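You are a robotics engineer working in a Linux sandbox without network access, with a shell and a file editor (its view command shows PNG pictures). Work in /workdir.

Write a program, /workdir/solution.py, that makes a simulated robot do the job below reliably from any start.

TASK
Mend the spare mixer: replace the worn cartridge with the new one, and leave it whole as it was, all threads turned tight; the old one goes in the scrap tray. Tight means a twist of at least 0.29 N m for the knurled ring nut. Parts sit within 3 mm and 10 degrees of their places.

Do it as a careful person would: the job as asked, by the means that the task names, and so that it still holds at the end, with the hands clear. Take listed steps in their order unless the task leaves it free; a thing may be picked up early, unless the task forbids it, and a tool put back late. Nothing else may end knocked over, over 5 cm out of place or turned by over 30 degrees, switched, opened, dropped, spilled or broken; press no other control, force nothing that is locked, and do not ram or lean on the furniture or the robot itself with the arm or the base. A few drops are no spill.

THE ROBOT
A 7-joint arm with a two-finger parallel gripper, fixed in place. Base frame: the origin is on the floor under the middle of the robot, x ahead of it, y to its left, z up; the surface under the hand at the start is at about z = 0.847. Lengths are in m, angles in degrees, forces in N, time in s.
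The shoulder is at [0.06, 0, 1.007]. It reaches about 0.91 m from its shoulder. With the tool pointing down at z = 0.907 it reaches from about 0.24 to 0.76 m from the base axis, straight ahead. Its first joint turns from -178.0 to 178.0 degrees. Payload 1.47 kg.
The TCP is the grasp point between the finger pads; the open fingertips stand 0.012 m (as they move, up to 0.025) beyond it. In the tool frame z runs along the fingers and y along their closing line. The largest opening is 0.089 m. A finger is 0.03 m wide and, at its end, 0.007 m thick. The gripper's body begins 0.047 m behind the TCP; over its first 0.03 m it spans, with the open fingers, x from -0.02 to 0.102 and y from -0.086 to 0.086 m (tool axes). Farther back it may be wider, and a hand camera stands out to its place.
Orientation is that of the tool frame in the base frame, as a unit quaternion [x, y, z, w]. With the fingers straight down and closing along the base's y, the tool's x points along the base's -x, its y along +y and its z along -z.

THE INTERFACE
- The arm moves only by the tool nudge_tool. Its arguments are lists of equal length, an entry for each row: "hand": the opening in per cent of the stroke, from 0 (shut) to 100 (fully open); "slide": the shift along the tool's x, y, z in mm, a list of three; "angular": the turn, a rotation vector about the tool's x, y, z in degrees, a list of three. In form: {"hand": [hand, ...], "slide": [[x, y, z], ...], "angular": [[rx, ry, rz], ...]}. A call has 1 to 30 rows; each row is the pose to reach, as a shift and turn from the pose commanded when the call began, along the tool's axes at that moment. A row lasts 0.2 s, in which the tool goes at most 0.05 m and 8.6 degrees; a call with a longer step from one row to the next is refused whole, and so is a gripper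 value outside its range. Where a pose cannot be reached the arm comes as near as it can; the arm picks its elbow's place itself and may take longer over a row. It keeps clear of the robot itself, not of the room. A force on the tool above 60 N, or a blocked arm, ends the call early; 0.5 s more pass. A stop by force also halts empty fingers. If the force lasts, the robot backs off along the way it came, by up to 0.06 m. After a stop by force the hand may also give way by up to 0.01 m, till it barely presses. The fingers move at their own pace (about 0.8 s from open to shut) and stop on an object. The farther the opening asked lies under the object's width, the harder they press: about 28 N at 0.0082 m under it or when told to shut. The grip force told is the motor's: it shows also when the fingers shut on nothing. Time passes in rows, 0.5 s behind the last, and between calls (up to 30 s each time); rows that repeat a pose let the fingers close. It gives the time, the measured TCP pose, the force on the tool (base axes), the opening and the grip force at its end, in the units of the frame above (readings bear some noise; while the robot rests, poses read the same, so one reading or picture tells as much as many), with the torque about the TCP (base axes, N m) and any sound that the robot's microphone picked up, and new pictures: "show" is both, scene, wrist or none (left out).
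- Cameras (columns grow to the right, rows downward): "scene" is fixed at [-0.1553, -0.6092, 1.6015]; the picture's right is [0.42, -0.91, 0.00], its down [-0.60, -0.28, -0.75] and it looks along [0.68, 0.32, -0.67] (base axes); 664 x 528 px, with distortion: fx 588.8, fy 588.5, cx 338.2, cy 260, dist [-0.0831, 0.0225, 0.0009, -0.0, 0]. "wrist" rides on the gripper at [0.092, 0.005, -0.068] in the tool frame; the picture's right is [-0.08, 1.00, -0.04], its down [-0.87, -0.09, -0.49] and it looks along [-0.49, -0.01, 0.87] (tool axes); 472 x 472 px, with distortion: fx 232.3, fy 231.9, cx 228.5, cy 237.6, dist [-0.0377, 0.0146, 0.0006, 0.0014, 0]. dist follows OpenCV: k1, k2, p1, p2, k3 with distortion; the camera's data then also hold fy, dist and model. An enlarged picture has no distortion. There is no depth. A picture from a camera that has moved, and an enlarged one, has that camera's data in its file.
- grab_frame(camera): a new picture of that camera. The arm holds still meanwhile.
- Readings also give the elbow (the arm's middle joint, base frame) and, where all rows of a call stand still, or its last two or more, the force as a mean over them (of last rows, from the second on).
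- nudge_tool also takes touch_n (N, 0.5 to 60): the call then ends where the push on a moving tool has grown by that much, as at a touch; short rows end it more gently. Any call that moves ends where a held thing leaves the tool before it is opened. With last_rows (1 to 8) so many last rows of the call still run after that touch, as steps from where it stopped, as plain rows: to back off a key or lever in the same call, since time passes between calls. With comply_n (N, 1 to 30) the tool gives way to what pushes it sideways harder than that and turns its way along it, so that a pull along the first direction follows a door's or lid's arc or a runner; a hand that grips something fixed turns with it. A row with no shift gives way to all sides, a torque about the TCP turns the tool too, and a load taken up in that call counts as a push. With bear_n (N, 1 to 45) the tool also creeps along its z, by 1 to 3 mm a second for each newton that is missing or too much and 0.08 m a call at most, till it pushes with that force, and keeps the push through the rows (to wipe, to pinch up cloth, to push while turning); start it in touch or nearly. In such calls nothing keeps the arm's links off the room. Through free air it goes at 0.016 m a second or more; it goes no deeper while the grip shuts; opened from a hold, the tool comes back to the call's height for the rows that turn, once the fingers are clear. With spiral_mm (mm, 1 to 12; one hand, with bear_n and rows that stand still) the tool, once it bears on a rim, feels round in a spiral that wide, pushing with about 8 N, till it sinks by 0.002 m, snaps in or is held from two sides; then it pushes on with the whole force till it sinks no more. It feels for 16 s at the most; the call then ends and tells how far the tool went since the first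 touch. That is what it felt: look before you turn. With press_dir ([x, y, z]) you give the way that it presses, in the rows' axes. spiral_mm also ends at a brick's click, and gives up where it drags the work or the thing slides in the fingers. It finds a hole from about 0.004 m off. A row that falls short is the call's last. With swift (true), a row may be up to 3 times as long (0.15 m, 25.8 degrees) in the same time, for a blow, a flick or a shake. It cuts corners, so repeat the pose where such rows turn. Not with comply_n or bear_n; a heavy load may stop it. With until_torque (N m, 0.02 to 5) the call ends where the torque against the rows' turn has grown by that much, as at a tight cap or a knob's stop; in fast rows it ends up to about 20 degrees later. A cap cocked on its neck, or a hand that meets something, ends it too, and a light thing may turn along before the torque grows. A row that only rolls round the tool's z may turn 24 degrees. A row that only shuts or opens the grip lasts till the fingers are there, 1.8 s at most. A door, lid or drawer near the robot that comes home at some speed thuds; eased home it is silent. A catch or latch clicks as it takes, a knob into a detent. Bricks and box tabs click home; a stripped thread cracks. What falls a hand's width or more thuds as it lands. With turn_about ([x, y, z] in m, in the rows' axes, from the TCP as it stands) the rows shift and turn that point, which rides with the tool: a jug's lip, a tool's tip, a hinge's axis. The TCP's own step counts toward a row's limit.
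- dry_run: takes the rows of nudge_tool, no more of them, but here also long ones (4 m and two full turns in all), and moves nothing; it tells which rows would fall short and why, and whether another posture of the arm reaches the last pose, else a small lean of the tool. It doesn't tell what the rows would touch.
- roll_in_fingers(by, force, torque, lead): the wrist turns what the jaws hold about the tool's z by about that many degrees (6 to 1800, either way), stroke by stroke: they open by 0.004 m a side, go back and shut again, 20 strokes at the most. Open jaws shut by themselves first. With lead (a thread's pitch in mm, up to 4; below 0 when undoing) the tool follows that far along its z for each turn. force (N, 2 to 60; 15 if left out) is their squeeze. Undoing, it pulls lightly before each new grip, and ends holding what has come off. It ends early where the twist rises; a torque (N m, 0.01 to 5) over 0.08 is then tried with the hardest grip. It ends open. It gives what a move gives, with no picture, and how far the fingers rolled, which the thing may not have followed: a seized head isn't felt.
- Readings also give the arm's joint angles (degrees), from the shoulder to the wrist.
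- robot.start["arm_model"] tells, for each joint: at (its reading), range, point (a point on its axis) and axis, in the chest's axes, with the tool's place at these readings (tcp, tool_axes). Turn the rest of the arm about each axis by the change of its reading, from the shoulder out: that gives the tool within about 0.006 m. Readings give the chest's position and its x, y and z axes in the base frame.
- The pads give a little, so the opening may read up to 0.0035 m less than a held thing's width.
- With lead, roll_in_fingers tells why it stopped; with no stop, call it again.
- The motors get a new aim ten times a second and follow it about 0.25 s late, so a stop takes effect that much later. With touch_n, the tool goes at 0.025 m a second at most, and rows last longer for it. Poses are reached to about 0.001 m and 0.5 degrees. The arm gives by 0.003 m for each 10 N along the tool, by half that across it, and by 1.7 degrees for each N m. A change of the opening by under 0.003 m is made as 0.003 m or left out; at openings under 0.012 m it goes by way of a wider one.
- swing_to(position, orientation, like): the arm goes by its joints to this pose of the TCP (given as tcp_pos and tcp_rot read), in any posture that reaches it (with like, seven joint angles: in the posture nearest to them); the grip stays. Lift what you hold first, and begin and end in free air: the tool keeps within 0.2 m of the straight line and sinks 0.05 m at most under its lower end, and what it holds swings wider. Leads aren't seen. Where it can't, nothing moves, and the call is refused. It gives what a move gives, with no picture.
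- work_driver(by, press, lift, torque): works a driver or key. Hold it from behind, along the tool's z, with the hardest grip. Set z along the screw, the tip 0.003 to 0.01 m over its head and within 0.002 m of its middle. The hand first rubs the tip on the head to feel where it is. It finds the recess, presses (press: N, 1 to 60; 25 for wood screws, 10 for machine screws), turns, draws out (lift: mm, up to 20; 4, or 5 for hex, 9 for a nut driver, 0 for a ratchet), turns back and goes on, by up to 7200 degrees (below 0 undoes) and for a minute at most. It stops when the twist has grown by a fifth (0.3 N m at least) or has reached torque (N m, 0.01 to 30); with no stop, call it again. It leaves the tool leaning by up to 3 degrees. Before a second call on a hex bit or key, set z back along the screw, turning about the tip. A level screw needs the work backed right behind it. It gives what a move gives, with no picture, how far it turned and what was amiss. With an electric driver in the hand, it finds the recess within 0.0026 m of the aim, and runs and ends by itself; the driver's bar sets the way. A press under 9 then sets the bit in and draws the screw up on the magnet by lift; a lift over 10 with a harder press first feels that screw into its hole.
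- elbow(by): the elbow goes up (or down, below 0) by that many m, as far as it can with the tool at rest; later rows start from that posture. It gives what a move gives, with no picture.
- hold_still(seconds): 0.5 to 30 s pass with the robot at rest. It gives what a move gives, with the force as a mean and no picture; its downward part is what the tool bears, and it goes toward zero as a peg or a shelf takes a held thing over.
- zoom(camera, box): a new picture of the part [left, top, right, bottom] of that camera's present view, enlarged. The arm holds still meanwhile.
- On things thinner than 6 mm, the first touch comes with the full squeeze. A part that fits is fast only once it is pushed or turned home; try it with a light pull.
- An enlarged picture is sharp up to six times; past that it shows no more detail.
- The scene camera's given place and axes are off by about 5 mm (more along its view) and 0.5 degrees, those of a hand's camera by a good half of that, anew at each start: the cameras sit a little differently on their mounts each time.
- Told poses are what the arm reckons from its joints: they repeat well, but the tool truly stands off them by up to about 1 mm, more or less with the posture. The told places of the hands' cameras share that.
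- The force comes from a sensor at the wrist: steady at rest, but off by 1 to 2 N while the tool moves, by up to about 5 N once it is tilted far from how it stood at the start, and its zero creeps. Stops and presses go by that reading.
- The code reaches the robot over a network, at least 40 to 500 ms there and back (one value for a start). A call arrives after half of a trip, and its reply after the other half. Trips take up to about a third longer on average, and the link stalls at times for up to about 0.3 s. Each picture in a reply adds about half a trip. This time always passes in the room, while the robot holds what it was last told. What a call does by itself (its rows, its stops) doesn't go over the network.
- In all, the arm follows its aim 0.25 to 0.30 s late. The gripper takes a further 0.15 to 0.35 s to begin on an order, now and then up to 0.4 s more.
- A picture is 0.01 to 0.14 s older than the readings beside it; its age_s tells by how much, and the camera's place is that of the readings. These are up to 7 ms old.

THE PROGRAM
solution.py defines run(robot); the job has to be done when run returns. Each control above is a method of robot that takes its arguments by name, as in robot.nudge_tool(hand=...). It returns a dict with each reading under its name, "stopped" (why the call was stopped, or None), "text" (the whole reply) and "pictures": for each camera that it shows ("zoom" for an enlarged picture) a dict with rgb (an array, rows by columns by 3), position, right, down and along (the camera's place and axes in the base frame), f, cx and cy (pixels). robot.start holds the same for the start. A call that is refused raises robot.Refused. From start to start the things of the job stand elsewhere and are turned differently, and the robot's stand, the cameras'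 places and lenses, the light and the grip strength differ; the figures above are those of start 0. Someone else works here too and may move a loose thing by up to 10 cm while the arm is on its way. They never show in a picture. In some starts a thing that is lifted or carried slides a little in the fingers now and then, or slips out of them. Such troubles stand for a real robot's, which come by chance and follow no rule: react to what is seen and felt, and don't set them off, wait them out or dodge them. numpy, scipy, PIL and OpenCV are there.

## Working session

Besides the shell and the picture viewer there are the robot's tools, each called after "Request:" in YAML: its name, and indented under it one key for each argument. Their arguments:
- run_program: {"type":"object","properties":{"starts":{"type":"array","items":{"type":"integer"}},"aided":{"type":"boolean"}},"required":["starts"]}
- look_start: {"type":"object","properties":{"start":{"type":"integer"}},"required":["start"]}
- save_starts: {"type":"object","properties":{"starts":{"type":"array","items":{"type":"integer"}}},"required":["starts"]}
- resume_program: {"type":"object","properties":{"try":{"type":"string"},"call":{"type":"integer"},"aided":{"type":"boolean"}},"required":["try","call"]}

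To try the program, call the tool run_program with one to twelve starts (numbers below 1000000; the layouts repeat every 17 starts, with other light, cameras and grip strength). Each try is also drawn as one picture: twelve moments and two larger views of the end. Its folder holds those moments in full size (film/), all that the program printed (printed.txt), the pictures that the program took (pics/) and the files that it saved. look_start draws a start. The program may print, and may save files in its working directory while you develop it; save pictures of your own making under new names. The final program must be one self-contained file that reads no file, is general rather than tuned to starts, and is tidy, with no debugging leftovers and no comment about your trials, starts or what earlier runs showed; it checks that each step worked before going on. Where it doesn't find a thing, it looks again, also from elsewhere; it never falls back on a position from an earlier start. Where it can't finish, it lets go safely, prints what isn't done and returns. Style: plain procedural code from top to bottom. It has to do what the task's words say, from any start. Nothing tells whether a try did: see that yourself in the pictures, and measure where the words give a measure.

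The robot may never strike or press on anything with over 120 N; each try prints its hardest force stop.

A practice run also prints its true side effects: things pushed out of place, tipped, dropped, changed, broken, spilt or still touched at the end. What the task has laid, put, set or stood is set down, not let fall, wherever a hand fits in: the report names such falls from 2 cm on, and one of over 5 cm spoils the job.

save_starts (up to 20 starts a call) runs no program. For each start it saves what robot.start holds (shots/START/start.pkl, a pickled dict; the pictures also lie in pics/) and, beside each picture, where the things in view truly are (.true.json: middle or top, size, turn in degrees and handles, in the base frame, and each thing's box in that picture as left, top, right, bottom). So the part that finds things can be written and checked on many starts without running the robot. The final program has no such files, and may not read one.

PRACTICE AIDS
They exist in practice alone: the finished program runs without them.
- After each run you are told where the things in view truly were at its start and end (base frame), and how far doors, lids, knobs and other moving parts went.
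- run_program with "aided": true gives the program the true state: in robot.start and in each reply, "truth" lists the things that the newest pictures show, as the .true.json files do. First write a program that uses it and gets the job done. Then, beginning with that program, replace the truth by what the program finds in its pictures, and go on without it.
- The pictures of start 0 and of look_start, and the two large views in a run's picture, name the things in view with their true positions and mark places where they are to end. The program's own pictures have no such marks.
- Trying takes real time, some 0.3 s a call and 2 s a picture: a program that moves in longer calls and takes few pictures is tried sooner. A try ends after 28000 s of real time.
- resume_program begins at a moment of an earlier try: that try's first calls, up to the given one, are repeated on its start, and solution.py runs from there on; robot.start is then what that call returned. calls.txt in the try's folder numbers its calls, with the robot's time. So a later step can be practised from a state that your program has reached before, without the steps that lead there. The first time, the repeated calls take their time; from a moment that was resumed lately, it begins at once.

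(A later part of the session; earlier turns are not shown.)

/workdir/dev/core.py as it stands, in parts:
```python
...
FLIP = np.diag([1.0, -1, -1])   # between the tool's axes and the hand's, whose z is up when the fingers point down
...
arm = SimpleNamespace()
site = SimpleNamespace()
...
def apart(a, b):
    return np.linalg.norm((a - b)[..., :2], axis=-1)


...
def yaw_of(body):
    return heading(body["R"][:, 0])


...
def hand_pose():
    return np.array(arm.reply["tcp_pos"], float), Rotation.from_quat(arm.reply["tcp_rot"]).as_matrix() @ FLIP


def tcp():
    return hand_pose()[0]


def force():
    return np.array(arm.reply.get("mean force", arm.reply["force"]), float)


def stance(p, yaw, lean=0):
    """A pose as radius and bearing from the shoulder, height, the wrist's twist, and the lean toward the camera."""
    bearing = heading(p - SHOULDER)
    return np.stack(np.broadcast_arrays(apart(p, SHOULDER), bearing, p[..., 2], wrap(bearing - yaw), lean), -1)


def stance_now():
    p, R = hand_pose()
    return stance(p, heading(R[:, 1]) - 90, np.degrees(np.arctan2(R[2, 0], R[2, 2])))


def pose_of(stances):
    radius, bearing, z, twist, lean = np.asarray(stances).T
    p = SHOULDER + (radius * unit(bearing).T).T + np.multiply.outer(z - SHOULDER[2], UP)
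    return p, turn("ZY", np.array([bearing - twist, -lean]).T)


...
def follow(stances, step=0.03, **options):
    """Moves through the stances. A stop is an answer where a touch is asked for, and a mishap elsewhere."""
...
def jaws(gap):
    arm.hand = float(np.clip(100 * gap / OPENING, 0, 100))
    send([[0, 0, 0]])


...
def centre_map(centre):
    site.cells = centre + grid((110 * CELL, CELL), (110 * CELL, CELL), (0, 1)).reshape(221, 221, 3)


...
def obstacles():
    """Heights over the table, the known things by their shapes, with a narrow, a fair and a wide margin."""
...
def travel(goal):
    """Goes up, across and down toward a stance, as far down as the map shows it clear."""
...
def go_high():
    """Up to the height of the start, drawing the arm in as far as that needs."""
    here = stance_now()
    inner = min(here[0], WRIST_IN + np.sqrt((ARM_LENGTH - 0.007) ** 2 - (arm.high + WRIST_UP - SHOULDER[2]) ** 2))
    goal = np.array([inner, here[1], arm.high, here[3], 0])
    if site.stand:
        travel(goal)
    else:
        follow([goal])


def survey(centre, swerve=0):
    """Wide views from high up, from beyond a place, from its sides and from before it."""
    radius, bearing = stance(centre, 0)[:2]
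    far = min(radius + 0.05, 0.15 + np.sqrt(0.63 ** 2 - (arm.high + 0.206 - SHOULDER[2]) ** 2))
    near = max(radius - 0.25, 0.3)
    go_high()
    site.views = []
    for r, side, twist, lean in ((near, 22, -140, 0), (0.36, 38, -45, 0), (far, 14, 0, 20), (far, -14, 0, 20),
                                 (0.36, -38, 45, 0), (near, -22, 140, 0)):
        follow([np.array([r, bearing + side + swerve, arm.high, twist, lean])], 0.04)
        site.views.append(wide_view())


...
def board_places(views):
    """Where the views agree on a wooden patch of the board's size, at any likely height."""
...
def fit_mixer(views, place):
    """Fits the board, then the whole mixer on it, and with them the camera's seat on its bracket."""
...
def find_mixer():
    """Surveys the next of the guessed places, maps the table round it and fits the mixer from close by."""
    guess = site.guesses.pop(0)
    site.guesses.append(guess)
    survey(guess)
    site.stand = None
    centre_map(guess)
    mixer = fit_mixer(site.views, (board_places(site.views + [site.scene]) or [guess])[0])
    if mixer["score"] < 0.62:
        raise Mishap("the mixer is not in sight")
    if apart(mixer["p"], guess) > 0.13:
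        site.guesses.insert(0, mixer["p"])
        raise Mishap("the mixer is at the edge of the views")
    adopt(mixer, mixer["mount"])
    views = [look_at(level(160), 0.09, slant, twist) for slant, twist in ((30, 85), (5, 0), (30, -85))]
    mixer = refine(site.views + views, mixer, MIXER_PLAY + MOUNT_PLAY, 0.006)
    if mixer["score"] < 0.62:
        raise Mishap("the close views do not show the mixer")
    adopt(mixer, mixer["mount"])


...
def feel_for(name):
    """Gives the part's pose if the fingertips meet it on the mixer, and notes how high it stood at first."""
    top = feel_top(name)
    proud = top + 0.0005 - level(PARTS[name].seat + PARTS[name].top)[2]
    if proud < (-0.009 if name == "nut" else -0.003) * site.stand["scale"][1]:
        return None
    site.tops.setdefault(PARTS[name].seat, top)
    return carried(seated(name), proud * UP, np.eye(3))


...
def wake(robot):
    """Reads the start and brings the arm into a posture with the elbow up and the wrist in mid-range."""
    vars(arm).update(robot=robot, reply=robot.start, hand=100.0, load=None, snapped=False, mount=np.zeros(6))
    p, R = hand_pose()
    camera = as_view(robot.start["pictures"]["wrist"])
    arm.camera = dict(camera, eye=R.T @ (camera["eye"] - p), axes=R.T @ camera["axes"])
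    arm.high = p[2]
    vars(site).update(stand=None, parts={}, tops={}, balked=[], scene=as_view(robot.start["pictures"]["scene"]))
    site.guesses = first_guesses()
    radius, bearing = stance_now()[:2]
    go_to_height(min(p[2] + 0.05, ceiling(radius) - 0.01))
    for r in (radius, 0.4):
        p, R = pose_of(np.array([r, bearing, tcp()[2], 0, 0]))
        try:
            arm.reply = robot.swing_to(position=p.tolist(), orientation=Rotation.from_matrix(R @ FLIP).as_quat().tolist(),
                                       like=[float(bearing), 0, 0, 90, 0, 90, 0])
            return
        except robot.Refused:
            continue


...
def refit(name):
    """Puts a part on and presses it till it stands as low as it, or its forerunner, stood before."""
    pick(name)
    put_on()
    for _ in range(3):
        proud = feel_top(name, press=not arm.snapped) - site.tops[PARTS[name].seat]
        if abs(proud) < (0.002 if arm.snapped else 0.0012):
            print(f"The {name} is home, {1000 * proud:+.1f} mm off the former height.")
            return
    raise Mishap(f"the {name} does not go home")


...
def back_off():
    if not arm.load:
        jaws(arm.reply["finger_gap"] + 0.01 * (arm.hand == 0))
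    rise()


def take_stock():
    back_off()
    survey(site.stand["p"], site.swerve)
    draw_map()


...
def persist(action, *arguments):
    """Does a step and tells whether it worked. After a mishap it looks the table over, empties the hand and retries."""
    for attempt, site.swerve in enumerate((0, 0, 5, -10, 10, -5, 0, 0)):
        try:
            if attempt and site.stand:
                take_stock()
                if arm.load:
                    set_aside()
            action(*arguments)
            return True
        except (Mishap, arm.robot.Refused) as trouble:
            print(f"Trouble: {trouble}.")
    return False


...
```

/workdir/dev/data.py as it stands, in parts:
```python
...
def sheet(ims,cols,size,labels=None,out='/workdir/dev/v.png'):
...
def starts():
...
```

```bash
cd /workdir/dev; grep -n -A14 "def survey" a1.py | head -30; python - <<'E'
s=open('core.py').read()
def rep(a,b,n=1):
    global s
    assert s.count(a)==n,(a,s.count(a))
    s=s.replace(a,b)
rep('''    goal = np.array([inner, here[1], arm.high, here[3], 0])
    if site.stand:
        travel(goal)
    else:
        follow([goal])
''','''    if here[2] < arm.high - 0.01:
        travel(np.array([inner, here[1], arm.high, here[3], 0]))
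''')
rep('def survey(centre, swerve=0):','def survey():')
rep('''"""Wide views from high up, from beyond a place, from its sides and from before it."""
    radius, bearing = stance(centre, 0)[:2]''','''"""Wide views from high up, from beyond the work, from its sides and from before it."""
    radius, bearing = stance(site.centre, 0)[:2]''')
rep('bearing + side + swerve,','bearing + side + site.swerve,')
rep('''    guess = site.guesses.pop(0)
    site.guesses.append(guess)
    survey(guess)
    site.stand = None
    centre_map(guess)
    mixer = fit_mixer(site.views, (board_places(site.views + [site.scene]) or [guess])[0])''','''    site.centre = site.guesses.pop(0)
    site.guesses.append(site.centre)
    survey()
    site.stand = None
    centre_map(site.centre)
    mixer = fit_mixer(site.views, (board_places(site.views + [site.scene]) or [site.centre])[0])''')
rep('if apart(mixer["p"], guess) > 0.13:','if apart(mixer["p"], site.centre) > 0.13:')
rep('survey(site.stand["p"], site.swerve)','survey()')
rep('''    for attempt, site.swerve in enumerate((0, 0, 5, -10, 10, -5, 0, 0)):
''','''    for attempt, swerve in enumerate((0, 0, 0, 8, -8, 4, -4, 0)):
        site.swerve = swerve
''')
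rep('''    if not arm.load:
        jaws(arm.reply["finger_gap"] + 0.01 * (arm.hand == 0))
''','''    if arm.hand == 0 and not arm.load:
        jaws(arm.reply["finger_gap"] + 0.012)
''')
rep('(-0.009 if name == "nut"','(-0.0075 if name == "nut"')
rep('(0.002 if arm.snapped else 0.0012)','(0.002 if arm.snapped or name == "new cartridge" else 0.0006)')
rep('''        p, R = pose_of(np.array([r, bearing, tcp()[2], 0, 0]))
        try:
            arm.reply = robot.swing_to(position=p.tolist(), orientation=Rotation.from_matrix(R @ FLIP).as_quat().tolist(),
                                       like=[float(bearing), 0, 0, 90, 0, 90, 0])''','''        p, R = pose_of(np.array([r, bearing, tcp()[2], 0, 0]))
        try:
            arm.reply = robot.swing_to(position=p.tolist(), like=[float(bearing), 0, 0, 90, 0, 90, 0],
                                       orientation=Rotation.from_matrix(R @ FLIP).as_quat().tolist())''')
open('core.py','w').write(s)
E
cat > dbg.py <<'E'


# ======== debugging wrapper (dev only)
import pickle, time, traceback
np.set_printoptions(precision=1, suppress=True, linewidth=200)
META=[]; DEPTH=[0]; TAG=['']
def state():
    r=arm.reply; s=stance_now()
    return f"t{r['t']:.0f} p{np.array(r['tcp_pos'])*1000} w{s[3]:.0f} l{s[4]:.0f} F{force()} g{r['finger_gap']*1000:.1f}"
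def short(x):
    if isinstance(x,dict) and 'p' in x: return f"<p{x['p']*1000} yaw{yaw_of(x):.1f} tilt{np.degrees(np.arccos(np.clip(x['R'][2,2],-1,1))):.1f} sc{x.get('score',0):.2f}>"
    if isinstance(x,np.ndarray): return str(np.round(x,4).tolist()) if x.size<8 else 'arr'
    if isinstance(x,tuple): return '('+','.join(short(y) for y in x)+')'
    if isinstance(x,list): return '['+','.join(short(y) for y in x)+']' if len(x)<5 and all(isinstance(y,np.ndarray) for y in x) else 'list'
    if callable(x): return x.__name__
    return f"{x:.4f}" if isinstance(x,float) else str(x)
def traced(fn):
    def w(*a,**k):
        pad=' '*DEPTH[0]; head=f"{fn.__name__}({', '.join(short(x) for x in a)})"; old=TAG[0]; TAG[0]=head
        if fn.__name__ in LOUD: print(pad+'>'+head)
        DEPTH[0]+=1
        try: out=fn(*a,**k)
        finally: DEPTH[0]-=1; TAG[0]=old
        if fn.__name__ not in LOUD: print(pad+head,'=',short(out),state(),short(arm.load) if fn.__name__=='weigh_up' else f"s{site.stand['scale']*100}" if fn.__name__=='adopt' else '')
        return out
    w.__name__=fn.__name__
    return w
LOUD={'persist'}
for _n in 'survey fit_mixer adopt inspect likely_places best_grip feel_top centre_on_shroud weigh_up grasp set_down put_on persist free_arc unscrew drive bear_down tighten'.split():
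    if _n in globals(): globals()[_n]=traced(globals()[_n])
_send=send
def send(s,t=None,**k):
    try: return _send(s,t,**k)
    finally:
        r=arm.reply; ex=[l for l in r['text'].split('\n') if l.startswith(('heard','stopped')) or 'short' in l]
        txt=' | '.join(ex).replace("the force on the tool changed by as much as was asked; the commanded pose now lies on the row's line, as far along as the tool got","TOUCH")
        if (ex and not ('TOUCH' in txt and 'heard' not in txt and 'feel_top' in TAG[0])) or np.linalg.norm(force())>8 and ('drive' not in TAG[0] and 'bear' not in TAG[0] or np.linalg.norm(force())>35): print(' '*DEPTH[0]+'!',txt[:90],state())
_as_view=as_view; TRUTH=[None]
def as_view(p):
    META.append(dict(tag=TAG[0],pic={k:v for k,v in p.items() if k!='rgb'},sum=int(p['rgb'].sum()),mount=arm.mount.copy(),pose=hand_pose(),stand=getattr(site,'stand',None),tray=getattr(site,'tray',None),parts=dict(getattr(site,'parts',{})),load=arm.load,truth=TRUTH[0]))
    return _as_view(p)
_draw_map=draw_map; NM=[0]
def draw_map():
    _draw_map(); raw=site.heights.copy(); NM[0]+=1
    cv2.imwrite(f'map{NM[0]}.png',cv2.applyColorMap(np.uint8(np.hstack([raw,obstacles()[...,0]])/0.33*255),cv2.COLORMAP_TURBO))
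class Spy:
    def __init__(s,r): s.r=r; s.start=r.start; s.Refused=r.Refused
    def __getattr__(s,n):
        def f(**k):
            o=getattr(s.r,n)(**k)
            if o.get('truth'):
                TRUTH[0]=o['truth']
                if 'inspect' in TAG[0] and not ('inspect' in META[-1]['tag'] and META[-1]['tag']==TAG[0]):
                    key=TAG[0][8:].split(',')[0]
                    print(' '*DEPTH[0]+'truth',[(t.get('centre'),t.get('yaw'),t.get('tilt')) for t in o['truth'] if key in t['name']])
            return o
        return f
_run=run
def run(robot):
    try: _run(Spy(robot))
    except Exception: traceback.print_exc(file=__import__('sys').stdout)
    pickle.dump(META,open('meta2.pkl','wb'))
    print('cpu',time.process_time()); print(' '*3000)
E
python -m pyflakes core.py; cat core.py dbg.py > ../solution.py; python -c "import sys; sys.path.insert(0,'..'); import solution"
```

```text
python3.13: No module named pyflakes
```

```bash
cd /workdir/dev; grep -n -i "38" a1.py | head; python - <<'E'
import numpy as np,data
for n,P,p,T in data.starts()[:17]:
    c=np.array(T['chrome shroud']['centre']) if 'chrome shroud' in T and 'centre' in T['chrome shroud'] else np.zeros(3)
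    print(n, round(np.hypot(p[0]-.06,p[1]),3), round(p[2],3), round(np.hypot(c[0]-.06,c[1]),3))
E
```

```text
288:    S['hd']+=d; bring('new cartridge',drop,zc+0.038*sz); S['hd']-=d
0 0.344 1.216 0.527
1 0.312 1.256 0.561
2 0.374 1.184 0.638
3 0.482 1.097 0.666
4 0.456 1.185 0.554
5 0.328 1.169 0.582
6 0.383 1.112 0.499
7 0.364 1.042 0.688
8 0.416 1.086 0.588
9 0.469 1.009 0.672
10 0.474 1.037 0.579
11 0.262 1.175 0.566
12 0.35 1.249 0.569
13 0.426 1.163 0.543
14 0.44 0.964 0.559
15 0.401 1.059 0.646
16 0.475 0.905 0.624
```

```bash
cd /workdir/dev; python - <<'E'
s=open('core.py').read()
s=s.replace("    near = max(radius - 0.25, 0.3)\n","    near, beside = max(radius - 0.25, 0.3), max(far - 0.2, 0.3)\n").replace("(0.36, 38,","(beside, 38,").replace("(0.36, -38,","(beside, -38,")
open('core.py','w').write(s)
E
cat core.py dbg.py > ../solution.py
```

```text
(no output)
```

Request:
run_program:
  starts: [24,31,32,33,35,36,37,39,40,42,43,44]

```text
start 24: the program ran to its end; ended at 545 s after 344 calls; force stops 0; side effects: none; picture: runs/013_start24/film.png
truly, at the start (base frame, m): new cartridge middle [0.536, -0.459, 0.683], turned -126.0 degrees; chrome shroud middle [0.623, -0.395, 0.746], turned -136.0 degrees; mixer lever middle [0.606, -0.377, 0.777], turned -136.0 degrees; scrap tray top [0.485, -0.565, 0.659], turned 127.0 degrees; soap refill bottle middle [0.423, -0.362, 0.749], turned -179.0 degrees; toothbrush cup middle [0.503, -0.244, 0.702], turned -149.0 degrees; scrap tray middle [0.485, -0.565, 0.667], turned 127.0 degrees
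truly, at the end (base frame, m): new cartridge middle [0.536, -0.459, 0.683], turned -126.0 degrees; knurled ring nut middle [0.357, -0.495, 0.665], turned -125.0 degrees; chrome shroud middle [0.629, -0.151, 0.668], turned -150.0 degrees; mixer lever middle [0.635, -0.25, 0.671], turned -67.0 degrees; worn cartridge middle [0.477, -0.559, 0.686], turned 123.0 degrees; scrap tray top [0.485, -0.565, 0.659], turned 127.0 degrees; scrap tray middle [0.485, -0.565, 0.667], turned 127.0 degrees; soap refill bottle middle [0.423, -0.362, 0.749], turned -179.0 degrees; toothbrush cup middle [0.503, -0.244, 0.702], turned -149.0 degrees; leaflet middle [0.808, -0.607, 0.777], turned -145.0 degrees

start 31: the program ran to its end; ended at 864 s after 549 calls; force stops 0; side effects: none; picture: runs/013_start31/film.png
truly, at the start (base frame, m): new cartridge middle [0.303, -0.436, 0.668], turned 33.0 degrees; chrome shroud middle [0.465, -0.386, 0.73], turned -138.0 degrees; mixer lever middle [0.446, -0.366, 0.761], turned -138.0 degrees; scrap tray top [0.348, -0.575, 0.645], turned 153.0 degrees; spray bottle middle [0.124, -0.437, 0.765], turned -138.0 degrees; soap refill bottle middle [0.298, -0.236, 0.734], turned 25.0 degrees
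truly, at the end (base frame, m): new cartridge middle [0.464, -0.385, 0.736], turned -137.0 degrees; knurled ring nut middle [0.465, -0.386, 0.728], turned -80.0 degrees; chrome shroud middle [0.465, -0.386, 0.73], turned -134.0 degrees; mixer lever middle [0.446, -0.366, 0.761], turned -137.0 degrees; worn cartridge middle [0.345, -0.575, 0.671], turned -150.0 degrees; scrap tray top [0.348, -0.575, 0.645], turned 153.0 degrees; soap refill bottle middle [0.298, -0.236, 0.734], turned 25.0 degrees; scrap tray middle [0.348, -0.575, 0.652], turned 153.0 degrees; spray bottle middle [0.124, -0.437, 0.765], turned -138.0 degrees; leaflet middle [0.598, -0.705, 0.761], turned -125.0 degrees

start 32: the program ran to its end; ended at 2418 s after 1542 calls; force stops 0; side effects: none; picture: runs/013_start32/film.png
truly, at the start (base frame, m): new cartridge middle [0.492, -0.395, 0.756], turned -79.0 degrees; chrome shroud middle [0.622, -0.32, 0.831], turned -136.0 degrees; mixer lever middle [0.602, -0.299, 0.868], turned -136.0 degrees; scrap tray top [0.433, -0.532, 0.727], turned -132.0 degrees
truly, at the end (base frame, m): new cartridge middle [0.28, -0.374, 0.756], turned -160.0 degrees; knurled ring nut middle [0.493, -0.135, 0.734], turned 74.0 degrees; chrome shroud middle [0.433, -0.315, 0.738], turned 66.0 degrees; mixer lever middle [0.597, -0.125, 0.741], turned 150.0 degrees; worn cartridge middle [0.431, -0.532, 0.76], turned 46.0 degrees; scrap tray top [0.434, -0.532, 0.727], turned -132.0 degrees

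start 33: the program ran to its end; ended at 287 s after 108 calls; force stops 0; side effects: none; picture: runs/013_start33/film.png
truly, at the start (base frame, m): new cartridge middle [0.451, -0.575, 0.622], turned 133.0 degrees; chrome shroud middle [0.52, -0.422, 0.683], turned -135.0 degrees; mixer lever middle [0.501, -0.402, 0.714], turned -135.0 degrees; scrap tray top [0.271, -0.568, 0.598], turned 102.0 degrees; cotton ball jar middle [0.345, -0.264, 0.661], turned 87.0 degrees; toothbrush cup middle [0.186, -0.359, 0.641], turned -115.0 degrees
truly, at the end (base frame, m): new cartridge middle [0.451, -0.575, 0.622], turned 133.0 degrees; chrome shroud middle [0.52, -0.422, 0.683], turned -135.0 degrees; mixer lever middle [0.501, -0.402, 0.714], turned -135.0 degrees; scrap tray top [0.271, -0.568, 0.598], turned 102.0 degrees; cotton ball jar middle [0.345, -0.264, 0.661], turned 87.0 degrees; toothbrush cup middle [0.186, -0.359, 0.641], turned -115.0 degrees; scrap tray middle [0.271, -0.568, 0.605], turned 102.0 degrees

start 35: the program ran to its end; ended at 1105 s after 736 calls; force stops 0; side effects: none; picture: runs/013_start35/film.png
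truly, at the start (base frame, m): new cartridge middle [0.311, -0.323, 0.863], turned 138.0 degrees; chrome shroud middle [0.453, -0.4, 0.936], turned -140.0 degrees; mixer lever middle [0.434, -0.377, 0.973], turned -140.0 degrees; scrap tray top [0.271, -0.539, 0.835], turned -129.0 degrees; scrap tray middle [0.271, -0.539, 0.844], turned -129.0 degrees; toothbrush cup middle [0.409, -0.163, 0.883], turned 65.0 degrees
truly, at the end (base frame, m): new cartridge middle [0.452, -0.398, 0.944], turned -139.0 degrees; knurled ring nut middle [0.453, -0.4, 0.935], turned -96.0 degrees; chrome shroud middle [0.453, -0.4, 0.936], turned 128.0 degrees; mixer lever middle [0.435, -0.376, 0.973], turned -142.0 degrees; worn cartridge middle [0.244, -0.541, 0.867], turned 116.0 degrees; scrap tray top [0.271, -0.539, 0.835], turned -129.0 degrees; mini shower gel middle [0.608, -0.343, 0.879], turned 103.0 degrees; leaflet middle [0.608, -0.611, 0.973], turned -156.0 degrees; toothbrush cup middle [0.409, -0.163, 0.883], turned 65.0 degrees; scrap tray middle [0.271, -0.539, 0.844], turned -129.0 degrees

start 36: the program ran to its end; ended at 869 s after 530 calls; force stops 0; side effects: none; picture: runs/013_start36/film.png
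truly, at the start (base frame, m): new cartridge middle [0.248, -0.48, 0.793], turned 89.0 degrees; chrome shroud middle [0.427, -0.522, 0.873], turned -149.0 degrees; mixer lever middle [0.411, -0.495, 0.913], turned -149.0 degrees; scrap tray top [0.241, -0.648, 0.762], turned 83.0 degrees; cream cleanser middle [0.077, -0.381, 0.871], turned -160.0 degrees
truly, at the end (base frame, m): new cartridge middle [0.426, -0.52, 0.881], turned -149.0 degrees; knurled ring nut middle [0.427, -0.522, 0.871], turned 32.0 degrees; chrome shroud middle [0.427, -0.522, 0.873], turned -89.0 degrees; mixer lever middle [0.412, -0.495, 0.913], turned -150.0 degrees; worn cartridge middle [0.244, -0.642, 0.797], turned 180.0 degrees; scrap tray top [0.241, -0.648, 0.762], turned 83.0 degrees; soap refill bottle middle [0.588, -0.512, 0.864], turned -161.0 degrees; cream cleanser middle [0.077, -0.381, 0.871], turned -160.0 degrees

start 37: the program ran to its end; ended at 1302 s after 705 calls; force stops 0; side effects: none; picture: runs/013_start37/film.png
truly, at the start (base frame, m): new cartridge middle [0.426, 0.553, 0.753], turned 156.0 degrees; chrome shroud middle [0.297, 0.622, 0.828], turned -36.0 degrees; mixer lever middle [0.28, 0.599, 0.865], turned -36.0 degrees; scrap tray top [0.496, 0.452, 0.725], turned 80.0 degrees; cream cleanser middle [0.304, 0.277, 0.832], turned 168.0 degrees
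truly, at the end (base frame, m): new cartridge middle [0.296, 0.621, 0.835], turned -39.0 degrees; knurled ring nut middle [0.297, 0.622, 0.826], turned -33.0 degrees; chrome shroud middle [0.297, 0.622, 0.828], turned 168.0 degrees; mixer lever middle [0.28, 0.599, 0.865], turned -36.0 degrees; worn cartridge middle [0.495, 0.451, 0.757], turned -101.0 degrees; scrap tray top [0.496, 0.452, 0.725], turned 80.0 degrees; leaflet middle [0.47, 0.824, 0.849], turned -30.0 degrees; cream cleanser middle [0.304, 0.277, 0.832], turned 168.0 degrees; scrap tray middle [0.496, 0.452, 0.734], turned 80.0 degrees

start 39: the program ran to its end; ended at 965 s after 534 calls; force stops 0; side effects: none; picture: runs/013_start39/film.png
truly, at the start (base frame, m): new cartridge middle [0.452, -0.415, 0.837], turned 158.0 degrees; chrome shroud middle [0.544, -0.324, 0.916], turned -127.0 degrees; mixer lever middle [0.52, -0.306, 0.956], turned -127.0 degrees; scrap tray top [0.33, -0.502, 0.807], turned -113.0 degrees
truly, at the end (base frame, m): new cartridge middle [0.543, -0.323, 0.924], turned -126.0 degrees; knurled ring nut middle [0.544, -0.324, 0.914], turned -41.0 degrees; chrome shroud middle [0.544, -0.324, 0.916], turned -143.0 degrees; mixer lever middle [0.52, -0.306, 0.956], turned -127.0 degrees; worn cartridge middle [0.329, -0.501, 0.841], turned -150.0 degrees; scrap tray top [0.33, -0.502, 0.807], turned -113.0 degrees

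start 40: the program ran to its end; ended at 1388 s after 698 calls; force stops 0; side effects: none; picture: runs/013_start40/film.png
truly, at the start (base frame, m): new cartridge middle [0.459, -0.179, 0.785], turned 85.0 degrees; chrome shroud middle [0.548, -0.102, 0.854], turned -104.0 degrees; mixer lever middle [0.52, -0.095, 0.888], turned -104.0 degrees; scrap tray top [0.41, -0.296, 0.759], turned 27.0 degrees; scrap tray middle [0.41, -0.296, 0.768], turned 27.0 degrees
truly, at the end (base frame, m): new cartridge middle [0.547, -0.101, 0.861], turned -103.0 degrees; knurled ring nut middle [0.548, -0.102, 0.852], turned -133.0 degrees; chrome shroud middle [0.548, -0.102, 0.854], turned -134.0 degrees; mixer lever middle [0.52, -0.094, 0.888], turned -105.0 degrees; worn cartridge middle [0.411, -0.296, 0.789], turned -135.0 degrees; scrap tray top [0.41, -0.296, 0.759], turned 27.0 degrees; spray bottle middle [0.673, 0.034, 0.885], turned 125.0 degrees; soap refill bottle middle [0.473, 0.117, 0.852], turned 159.0 degrees; leaflet middle [0.805, -0.2, 0.896], turned -121.0 degrees; scrap tray middle [0.41, -0.296, 0.768], turned 27.0 degrees

start 42: the program ran to its end; ended at 1034 s after 583 calls; force stops 0; side effects: none; picture: runs/013_start42/film.png
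truly, at the start (base frame, m): new cartridge middle [0.44, -0.384, 0.691], turned 118.0 degrees; chrome shroud middle [0.597, -0.239, 0.755], turned -128.0 degrees; mixer lever middle [0.576, -0.222, 0.787], turned -128.0 degrees; scrap tray top [0.385, -0.464, 0.668], turned -141.0 degrees; scrap tray middle [0.385, -0.464, 0.676], turned -141.0 degrees; hand cream tube middle [0.145, -0.505, 0.732], turned 137.0 degrees
truly, at the end (base frame, m): new cartridge middle [0.596, -0.238, 0.761], turned -130.0 degrees; knurled ring nut middle [0.597, -0.239, 0.753], turned 55.0 degrees; chrome shroud middle [0.597, -0.239, 0.755], turned 165.0 degrees; mixer lever middle [0.576, -0.221, 0.787], turned -129.0 degrees; worn cartridge middle [0.388, -0.463, 0.695], turned 165.0 degrees; scrap tray top [0.385, -0.464, 0.668], turned -141.0 degrees; leaflet middle [0.799, -0.403, 0.796], turned -120.0 degrees; bath salt box middle [0.526, -0.026, 0.712], turned -63.0 degrees

start 43: the program ran to its end; ended at 1143 s after 762 calls; force stops 0; side effects: none; picture: runs/013_start43/film.png
truly, at the start (base frame, m): new cartridge middle [0.477, -0.42, 0.724], turned -154.0 degrees; chrome shroud middle [0.64, -0.34, 0.787], turned -131.0 degrees; mixer lever middle [0.619, -0.322, 0.819], turned -131.0 degrees; scrap tray top [0.46, -0.557, 0.7], turned -108.0 degrees
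truly, at the end (base frame, m): new cartridge middle [0.639, -0.339, 0.794], turned -130.0 degrees; knurled ring nut middle [0.64, -0.34, 0.786], turned -46.0 degrees; chrome shroud middle [0.64, -0.34, 0.787], turned -140.0 degrees; mixer lever middle [0.619, -0.322, 0.819], turned -130.0 degrees; worn cartridge middle [0.431, -0.545, 0.728], turned 15.0 degrees; scrap tray top [0.46, -0.557, 0.7], turned -108.0 degrees; leaflet middle [0.87, -0.42, 0.811], turned -123.0 degrees; scrap tray middle [0.46, -0.557, 0.708], turned -108.0 degrees

start 44: the program ran to its end; ended at 906 s after 575 calls; force stops 0; side effects: none; picture: runs/013_start44/film.png
truly, at the start (base frame, m): new cartridge middle [0.427, -0.373, 0.725], turned -148.0 degrees; chrome shroud middle [0.569, -0.275, 0.799], turned -127.0 degrees; mixer lever middle [0.546, -0.258, 0.835], turned -127.0 degrees; scrap tray top [0.516, -0.508, 0.697], turned -134.0 degrees; hand cream tube middle [0.294, -0.253, 0.768], turned 34.0 degrees
truly, at the end (base frame, m): new cartridge middle [0.568, -0.274, 0.806], turned -127.0 degrees; knurled ring nut middle [0.569, -0.275, 0.797], turned 134.0 degrees; chrome shroud middle [0.569, -0.275, 0.799], turned -138.0 degrees; mixer lever middle [0.546, -0.258, 0.835], turned -126.0 degrees; worn cartridge middle [0.516, -0.507, 0.729], turned -134.0 degrees; scrap tray top [0.516, -0.508, 0.697], turned -134.0 degrees; hand cream tube middle [0.294, -0.253, 0.768], turned 34.0 degrees; scrap tray middle [0.516, -0.508, 0.706], turned -134.0 degrees
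```

```bash
cd /workdir; for d in runs/013_*; do echo == $d; grep -E "^Trouble|^The |^Not|Traceback|Error|^cpu" $d/printed.txt | cut -c1-170 | uniq -c; done
```

```text
== runs/013_start24
      1 Trouble: the worn cartridge does not come off.
     15 Trouble: the place is out of reach.
      1 Not done: put the worn cartridge in the tray, put in the new cartridge, screw on the nut, put on the shroud, put on the lever.
      1 cpu 21.364342578
== runs/013_start31
      1 The new cartridge is home, +0.1 mm off the former height.
      1 The nut is tightened to 0.4 N m, -0.4 mm off the former height.
      1 The shroud is home, +0.3 mm off the former height.
      1 The lever is home, +0.5 mm off the former height.
      1 The mixer is mended.
      1 cpu 30.003319823
== runs/013_start32
      5 Trouble: the new cartridge does not stand up.
      1 Trouble: there is no ground under the part.
      2 Trouble: the new cartridge does not stand up.
      1 Not done: put in the new cartridge, screw on the nut, put on the shroud, put on the lever.
      1 cpu 149.2209928
== runs/013_start33
      3 Trouble: the mixer is not in sight.
      1 Trouble: the mixer is at the edge of the views.
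      4 Trouble: the mixer is not in sight.
      1 Not done: find the mixer and the tray, measure the mixer, find the new cartridge, take off the lever, find the mixer's axis, take off the shroud, take off the nut, put th
      1 cpu 84.571486248
== runs/013_start35
      1 The new cartridge is home, +0.0 mm off the former height.
      1 Trouble: the part is not between the fingers.
      1 Trouble: the nut is not where it was looked for.
      1 The nut is tightened to 0.4 N m, +0.0 mm off the former height.
      1 The shroud is home, -0.1 mm off the former height.
      1 The lever is home, +0.1 mm off the former height.
      1 The mixer is mended.
      1 cpu 32.850634498
== runs/013_start36
      1 The new cartridge is home, +0.1 mm off the former height.
      1 The nut is tightened to 0.4 N m, -0.2 mm off the former height.
      1 The shroud is home, -0.2 mm off the former height.
      1 The lever is home, +0.0 mm off the former height.
      1 The mixer is mended.
      1 cpu 29.528682406
== runs/013_start37
      1 The new cartridge is home, +0.2 mm off the former height.
      1 The nut is tightened to 0.4 N m, +0.0 mm off the former height.
      1 The shroud is home, +0.0 mm off the former height.
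      1 The lever is home, -0.2 mm off the former height.
      1 The mixer is mended.
      1 cpu 32.809091702
== runs/013_start39
      1 The new cartridge is home, -0.1 mm off the former height.
      1 The nut is tightened to 0.4 N m, -1.4 mm off the former height.
      1 The shroud is home, +0.3 mm off the former height.
      1 The lever is home, +0.0 mm off the former height.
      1 The mixer is mended.
      1 cpu 29.941723217
== runs/013_start40
      1 The new cartridge is home, -0.3 mm off the former height.
      1 Trouble: the nut does not stand up.
      1 The nut is tightened to 0.4 N m, -1.0 mm off the former height.
      1 The shroud is home, +0.0 mm off the former height.
      1 The lever is home, +0.0 mm off the former height.
      1 The mixer is mended.
      1 cpu 36.310782964
== runs/013_start42
      1 The new cartridge is home, -0.3 mm off the former height.
      1 The nut is tightened to 0.4 N m, -1.0 mm off the former height.
      1 Trouble: the part is not between the fingers.
      1 Trouble: the shroud is not where it was looked for.
      1 The shroud is home, -0.1 mm off the former height.
      1 The lever is home, +0.1 mm off the former height.
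      1 The mixer is mended.
      1 cpu 32.79253617
== runs/013_start43
      1 The new cartridge is home, -0.1 mm off the former height.
      1 The nut is tightened to 0.4 N m, +0.1 mm off the former height.
      1 The shroud is home, +0.0 mm off the former height.
      1 The lever is home, +0.2 mm off the former height.
      1 The mixer is mended.
      1 cpu 30.125886115
== runs/013_start44
      1 The new cartridge is home, -0.1 mm off the former height.
      1 The nut is tightened to 0.4 N m, -0.1 mm off the former height.
      1 The shroud is home, +0.1 mm off the former height.
      1 The lever is home, +0.0 mm off the former height.
      1 The mixer is mended.
      1 cpu 29.763034847
```

```bash
cd /workdir; echo 24; grep -A22 "persist(scrap" runs/013_start24/printed.txt | cut -c1-210; echo 32;  grep -A16 "persist(refit, new" runs/013_start32/printed.txt | cut -c1-230; echo 33; grep -E "fit_mixer|Trouble" runs/013_start33/printed.txt | cut -c1-130; echo 35; grep -A14 "persist(screw" runs/013_start35/printed.txt | cut -c1-230; echo 40; grep -A16 "persist(screw" runs/013_start40/printed.txt | cut -c1-230
```

```text
24
>persist(scrap, worn cartridge)
 feel_top(worn cartridge) = 0.7796 t350 p[ 623.2 -395.   839.5] w-5 l0 F[ 0.2 -0.4 -0.5] g0.0 
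  best_grip(<p[ 623.7 -395.1  726. ] yaw134.5 tilt0.0 sc0.81>) = ([0.6884, -35.0266, 0.7781, -4.4856, 0.0],0.0156,[0.0, 0.0, 1.0]) t350 p[ 623.2 -395.   839.5] w-5 l0 F[ 0.2 -0.4 -0.5] g0.0 
   ! stopped in row 3: the arm was blocked; the commanded pose is now the measured one t388 p[ 622.6 -394.9  795.9] w-5 l-1 F[  5.   -2.6 -21.1] g15.5
   ! stopped in row 3: the arm was blocked; the commanded pose is now the measured one t402 p[ 620.8 -394.   797.9] w-5 l-3 F[  4.2  -2.6 -20.4] g15.5
   ! stopped in row 3: the arm was blocked; the commanded pose is now the measured one t416 p[ 619.8 -393.1  799.4] w-5 l-5 F[  6.4  -4.2 -21.1] g15.5
  drive(0.8085, 50, [0.38, -0.23, -0.43]) = False t418 p[ 619.8 -393.1  799.4] w-5 l-5 F[ 3.8 -2.  -7.6] g15.5 
Trouble: the worn cartridge does not come off.
 survey() = None t446 p[ 295.3 -373.4  982. ] w140 l0 F[ 0.2 -0.4 -0.4] g35.7 
 feel_top(worn cartridge) = 0.7977 t467 p[ 622.9 -394.1  838. ] w-5 l-0 F[ 0.5  0.1 -1. ] g0.0 
  best_grip(<p[ 623.7 -395.1  744.1] yaw134.5 tilt0.0 sc0.81>) = ([0.6884, -35.0266, 0.7962, -4.4856, 0.0],0.0156,[0.0, 0.0, 1.0]) t467 p[ 622.9 -394.1  838. ] w-5 l-0 F[ 0.5  0.1 -1. ] g0.0 
   ! stopped in row 3: the arm was blocked; the commanded pose is now the measured one t497 p[ 623.7 -395.1  797.8] w-4 l-2 F[  4.2  -4.9 -21.2] g15.5
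  drive(0.8264, 50, [0.28, -0.1, -0.58]) = True t512 p[ 625.4 -397.3  827.5] w-5 l-2 F[ 0.3 -0.1 -0.4] g15.5 
 grasp(worn cartridge) = True t513 p[ 625.  -396.7  860.6] w-5 l-2 F[ 0.4  0.  -0.7] g15.5 
  weigh_up() = True t520 p[ 475.4 -559.3  747.9] w81 l0 F[ 0.3  0.1 -0.5] g15.5 <p[  4.1  -0.2 -55.3] yaw163.9 tilt21.3 sc0.70>
  ! stopped in row 8: TOUCH t525 p[ 466.2 -571.   711.7] w80 l-21 F[ 0.2 -0.1  0.3] g15.5
 set_down([0.4772, -0.5587, 0.6607], 225) = None t530 p[ 453.5 -580.   758.9] w79 l-21 F[ 0.4 -0.2 -0.4] g35.7 
Trouble: the place is out of reach.
Trouble: the place is out of reach.
Trouble: the place is out of reach.
Trouble: the place is out of reach.
Trouble: the place is out of reach.
Trouble: the place is out of reach.
32
>persist(refit, new cartridge)
 inspect(new cartridge, [0.4927, -0.3942, 0.756]) = <p[ 493.5 -394.   724.6] yaw-169.7 tilt0.0 sc0.93> t587 p[ 499.4 -396.7  833.4] w63 l0 F[ 0.1 -0.1 -0.5] g70.5 
  best_grip(<p[ 493.5 -394.   724.6] yaw-169.7 tilt0.0 sc0.93>) = ([0.5736, -42.1124, 0.786, 7.5739, 30.0],0.0184,[0.0, 0.0, 1.0]) t587 p[ 499.4 -396.7  833.4] w63 l0 F[ 0.1 -0.1 -0.5] g70.5 
 grasp(new cartridge) = False t610 p[ 485.4 -385.2  870.9] w7 l30 F[ 0.   0.4 -0.3] g18.5 
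  weigh_up() = True t614 p[ 289.7 -365.3  819.5] w72 l30 F[-0.1  0.3 -0.9] g18.5 <p[-21.3  -0.4 -59.4] yaw-115.9 tilt29.8 sc0.75>
  ! stopped in row 7: TOUCH t618 p[ 289.4 -366.8  785.7] w72 l30 F[-0.3  0.6  0.1] g18.5
 set_down([0.2821, -0.3751, 0.7231], -129.3717) = None t622 p[ 302.8 -349.2  837.6] w74 l29 F[-0.3  0.3 -0.4] g38.5 
 inspect(new cartridge, [0.2823, -0.3752, 0.756]) = <p[ 281.2 -375.7  724.6] yaw110.8 tilt0.0 sc0.95> t629 p[ 288.7 -372.4  832.1] w2 l-0 F[ 0.1  0.6 -0.4] g70.5 
  best_grip(<p[ 281.2 -375.7  724.6] yaw110.8 tilt0.0 sc0.95>) = ([0.4319, -57.9878, 0.7859, 71.2535, 30.0],0.0184,[0.0, 0.0, 1.0]) t629 p[ 288.7 -372.4  832.1] w2 l-0 F[ 0.1  0.6 -0.4] g70.5 
 grasp(new cartridge) = False t650 p[ 289.6 -365.8  870.2] w71 l30 F[-0.2  0.4 -0.6] g18.5 
  weigh_up() = True t652 p[ 289.9 -366.4  819.7] w71 l31 F[ 0.   0.3 -0.5] g18.5 <p[-21.3  -0.  -60.1] yaw-116.0 tilt30.0 sc0.78>
  ! stopped in row 6: TOUCH t656 p[ 289.4 -366.4  786.2] w71 l30 F[-0.1  0.6 -0.1] g18.5
 set_down([0.2821, -0.3751, 0.7231], -129.3717) = None t660 p[ 304.3 -348.6  837.9] w74 l30 F[-0.3  0.6 -0.4] g38.5 
 inspect(new cartridge, [0.2822, -0.3752, 0.7558]) = <p[ 282.  -375.4  724.6] yaw110.6 tilt0.0 sc0.95> t667 p[ 289.5 -373.3  832.7] w1 l-0 F[0.  0.7 0.2] g70.5 
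  best_grip(<p[ 282.  -375.4  724.6] yaw110.6 tilt0.0 sc0.95>) = ([0.4321, -57.8751, 0.786, 71.4988, 30.0],0.0184,[0.0, 0.0, 1.0]) t667 p[ 289.5 -373.3  832.7] w1 l-0 F[0.  0.7 0.2] g70.5 
 grasp(new cartridge) = False t687 p[ 289.7 -366.2  871.3] w71 l30 F[ 0.   0.7 -0.7] g18.5 
  weigh_up() = True t689 p[ 289.6 -366.7  819. ] w71 l30 F[ 0.1  0.7 -0.5] g18.5 <p[-20.9  -0.3 -59.7] yaw-115.7 tilt30.0 sc0.77>
33
 fit_mixer(list, [0.3443, -0.2693, 0.7001]) = <p[ 372.  -241.4  686.2] yaw178.9 tilt0.0 sc0.29> t24 p[ 156.7 -284.4  984.7] w140 l
Trouble: the mixer is not in sight.
 fit_mixer(list, [0.3443, -0.2693, 0.7001]) = <p[ 342.2 -224.2  697.6] yaw-138.4 tilt0.0 sc0.18> t62 p[  97.8 -463.6  984.6] w140 
Trouble: the mixer is not in sight.
 fit_mixer(list, [0.3462, -0.269, 0.7001]) = <p[ 328.6 -274.5  686.2] yaw107.4 tilt0.0 sc0.23> t102 p[ 324.  -381.6  985.2] w140 l
Trouble: the mixer is not in sight.
 fit_mixer(list, [0.5669, -0.4383, 0.5651]) = <p[ 519.  -423.3  597.6] yaw134.9 tilt0.0 sc0.63> t137 p[ -79.7 -443.4  985.8] w140 
Trouble: the mixer is at the edge of the views.
 fit_mixer(list, [0.344, -0.2683, 0.7026]) = <p[ 332.4 -286.8  694.7] yaw111.1 tilt0.0 sc0.24> t176 p[ 170.3 -358.7  985.9] w140 l
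Trouble: the mixer is not in sight.
 fit_mixer(list, [0.3443, -0.2693, 0.7001]) = <p[ 354.9 -243.   677.5] yaw-32.2 tilt0.0 sc0.26> t212 p[ 175.8 -277.3  986.2] w140 
Trouble: the mixer is not in sight.
 fit_mixer(list, [0.3443, -0.2693, 0.7001]) = <p[ 339.  -239.3  691.7] yaw-124.6 tilt0.0 sc0.21> t248 p[  64.5 -464.3  985. ] w140
Trouble: the mixer is not in sight.
 fit_mixer(list, [0.3462, -0.269, 0.7001]) = <p[ 327.6 -246.2  678.5] yaw14.7 tilt0.0 sc0.19> t287 p[ 323.1 -382.6  984.1] w140 l0
Trouble: the mixer is not in sight.
35
>persist(screw_on, nut)
 inspect(nut, [0.6541, -0.2148, 0.8425]) = <p[ 653.6 -214.8  831.8] yaw-0.0 tilt0.0 sc0.98> t640 p[ 667.  -195.3  981.7] w-63 l-0 F[0.8 0.6 0.1] g69.9 
  best_grip(<p[ 653.6 -214.8  831.8] yaw-0.0 tilt0.0 sc0.98>) = ([0.6219, -19.171, 0.8625, 40.8425, 30.0],0.0423,[0.0, 0.0, 1.0]) t640 p[ 667.  -195.3  981.7] w-63 l-0 F[0.8 0.6 0.1] g69.9 
Trouble: the part is not between the fingers.
 survey() = None t691 p[ 187.8 -276.1 1184.6] w140 l-0 F[ 1.2 -0.1 -0.3] g58.5 
 inspect(nut, [0.6536, -0.2148, 0.8424]) = None t704 p[ 656.7 -210.6  946. ] w-5 l-0 F[ 0.6  0.6 -0.7] g70.3 
Trouble: the nut is not where it was looked for.
 survey() = None t729 p[ 188.2 -275.1 1184.1] w140 l0 F[ 0.5  0.8 -0.3] g70.3 
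 likely_places(nut) = [[0.7185, -0.2047, 0.8319],[0.3435, -0.3497, 0.8319],[0.3685, -0.7597, 0.8319],[0.2785, -0.2997, 0.8319]] t729 p[ 188.2 -275.1 1184.1] w140 l0 F[ 0.5  0.8 -0.3] g70.3 
 inspect(nut, [0.7185, -0.2047, 0.8319]) = <p[ 714.9 -205.6  831.8] yaw-0.1 tilt0.0 sc0.95> t741 p[ 719.4 -199.   948.3] w-32 l0 F[ 0.8  0.7 -0.4] g70.3 
  best_grip(<p[ 714.9 -205.6  831.8] yaw-0.1 tilt0.0 sc0.95>) = ([0.6864, -17.4334, 0.8583, -152.2899, 0.0],0.0423,[0.0, 0.0, 1.0]) t741 p[ 719.4 -199.   948.3] w-32 l0 F[ 0.8  0.7 -0.4] g70.3 
 grasp(nut) = True t761 p[ 714.4 -206.   942.7] w-153 l0 F[ 0.3  0.6 -0.9] g43.3 
  weigh_up() = True t767 p[ 453.4 -399.1 1023.9] w-145 l-0 F[ 0.5  0.3 -0.8] g43.3 <p[ -0.6  -0.  -26.9] yaw-135.2 tilt0.1 sc0.91>
 put_on() = None t777 p[ 453.4 -399.1  954.7] w-145 l-0 F[0.2 0.7 0.8] g63.3 
  free_arc() = (-120,-30) t777 p[ 453.4 -399.1  954.7] w-145 l-0 F[0.2 0.7 0.8] g63.3 
40
>persist(screw_on, nut)
 inspect(nut, [0.3138, -0.3816, 0.7654]) = <p[ 314.1 -381.3  755.8] yaw0.8 tilt0.0 sc0.97> t677 p[ 316.9 -359.8  905.1] w-130 l-0 F[ 0.  -0.3 -0.1] g70.0 
  best_grip(<p[ 314.1 -381.3  755.8] yaw0.8 tilt0.0 sc0.97>) = ([0.448, -55.4679, 0.7866, 33.7171, 30.0],0.0407,[0.0, 0.0, 1.0]) t677 p[ 316.9 -359.8  905.1] w-130 l-0 F[ 0.  -0.3 -0.1] g70.0 
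 grasp(nut) = False t706 p[ 313.9 -369.1  868.8] w33 l30 F[-0.5 -0.2 -0.6] g41.7 
  weigh_up() = True t709 p[ 276.3 -357.1  821.9] w72 l30 F[-0.3  0.2 -0.8] g41.7 <p[ -5.5   0.1 -33. ] yaw89.5 tilt30.6 sc0.93>
  ! stopped in row 7: TOUCH t714 p[ 276.8 -357.4  787.2] w71 l31 F[0.1 0.4 0.1] g41.7
 set_down([0.2688, -0.3664, 0.7566], -130.3209) = None t720 p[ 291.6 -339.2  864.4] w75 l31 F[-0.5 -0.5 -0.4] g61.6 
 inspect(nut, [0.2691, -0.3667, 0.7658]) = <p[ 268.5 -366.5  756. ] yaw-0.0 tilt0.0 sc0.98> t730 p[ 270.7 -364.3  881.8] w-30 l0 F[-0.3 -0.6 -0.1] g70.0 
  best_grip(<p[ 268.5 -366.5  756. ] yaw-0.0 tilt0.0 sc0.98>) = ([0.4186, -58.7474, 0.7867, 76.2944, 30.0],0.0407,[0.0, 0.0, 1.0]) t730 p[ 270.7 -364.3  881.8] w-30 l0 F[-0.3 -0.6 -0.1] g70.0 
 grasp(nut) = False t758 p[ 277.  -357.8  868. ] w76 l30 F[-0.3 -0.1 -1.1] g41.2 
  weigh_up() = True t760 p[ 276.9 -356.8  822.4] w72 l30 F[-0.3 -0.3 -1.1] g41.2 <p[ -5.2  -0.  -33.1] yaw131.0 tilt30.0 sc0.92>
  ! stopped in row 7: TOUCH t765 p[ 276.3 -358.   786.8] w71 l30 F[ 0.  -0.1 -0.2] g41.2
 set_down([0.2688, -0.3664, 0.7566], -130.3209) = None t771 p[ 291.6 -340.2  865.5] w74 l30 F[-0.2 -0.3 -0.3] g60.8 
 inspect(nut, [0.2684, -0.3672, 0.7654]) = <p[ 268.5 -367.2  756. ] yaw-0.1 tilt0.0 sc0.96> t780 p[ 269.9 -364.7  881.3] w-30 l-0 F[-0.4 -0.5 -0.4] g69.7 
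  best_grip(<p[ 268.5 -367.2  756. ] yaw-0.1 tilt0.0 sc0.96>) = ([0.4192, -58.7926, 0.7867, 76.3495, 30.0],0.0407,[0.0, 0.0, 1.0]) t780 p[ 269.9 -364.7  881.3] w-30 l-0 F[-0.4 -0.5 -0.4] g69.7 
 grasp(nut) = False t813 p[ 276.8 -358.5  867.4] w76 l30 F[-0.5 -0.2 -1.4] g40.9 
  weigh_up() = True t815 p[ 276.2 -357.6  822.1] w72 l30 F[-0.6 -0.2 -0.8] g40.9 <p[ -7.    0.  -33.1] yaw129.3 tilt35.0 sc0.92>
```

```bash
cd /workdir/dev; python - <<'E'
import data,glob,numpy as np
from PIL import Image
ims=[];lab=[]
for r in sorted(glob.glob('../runs/013_*')):
    for k in (3,4):
        try: im=np.array(Image.open(f'{r}/map{k}.png').convert('RGB'))
        except: continue
        ims.append(im[:,221:]); lab.append(r[-2:]+f' m{k}')
data.sheet(ims,6,260,lab)
E
```

```text
(no output)
```

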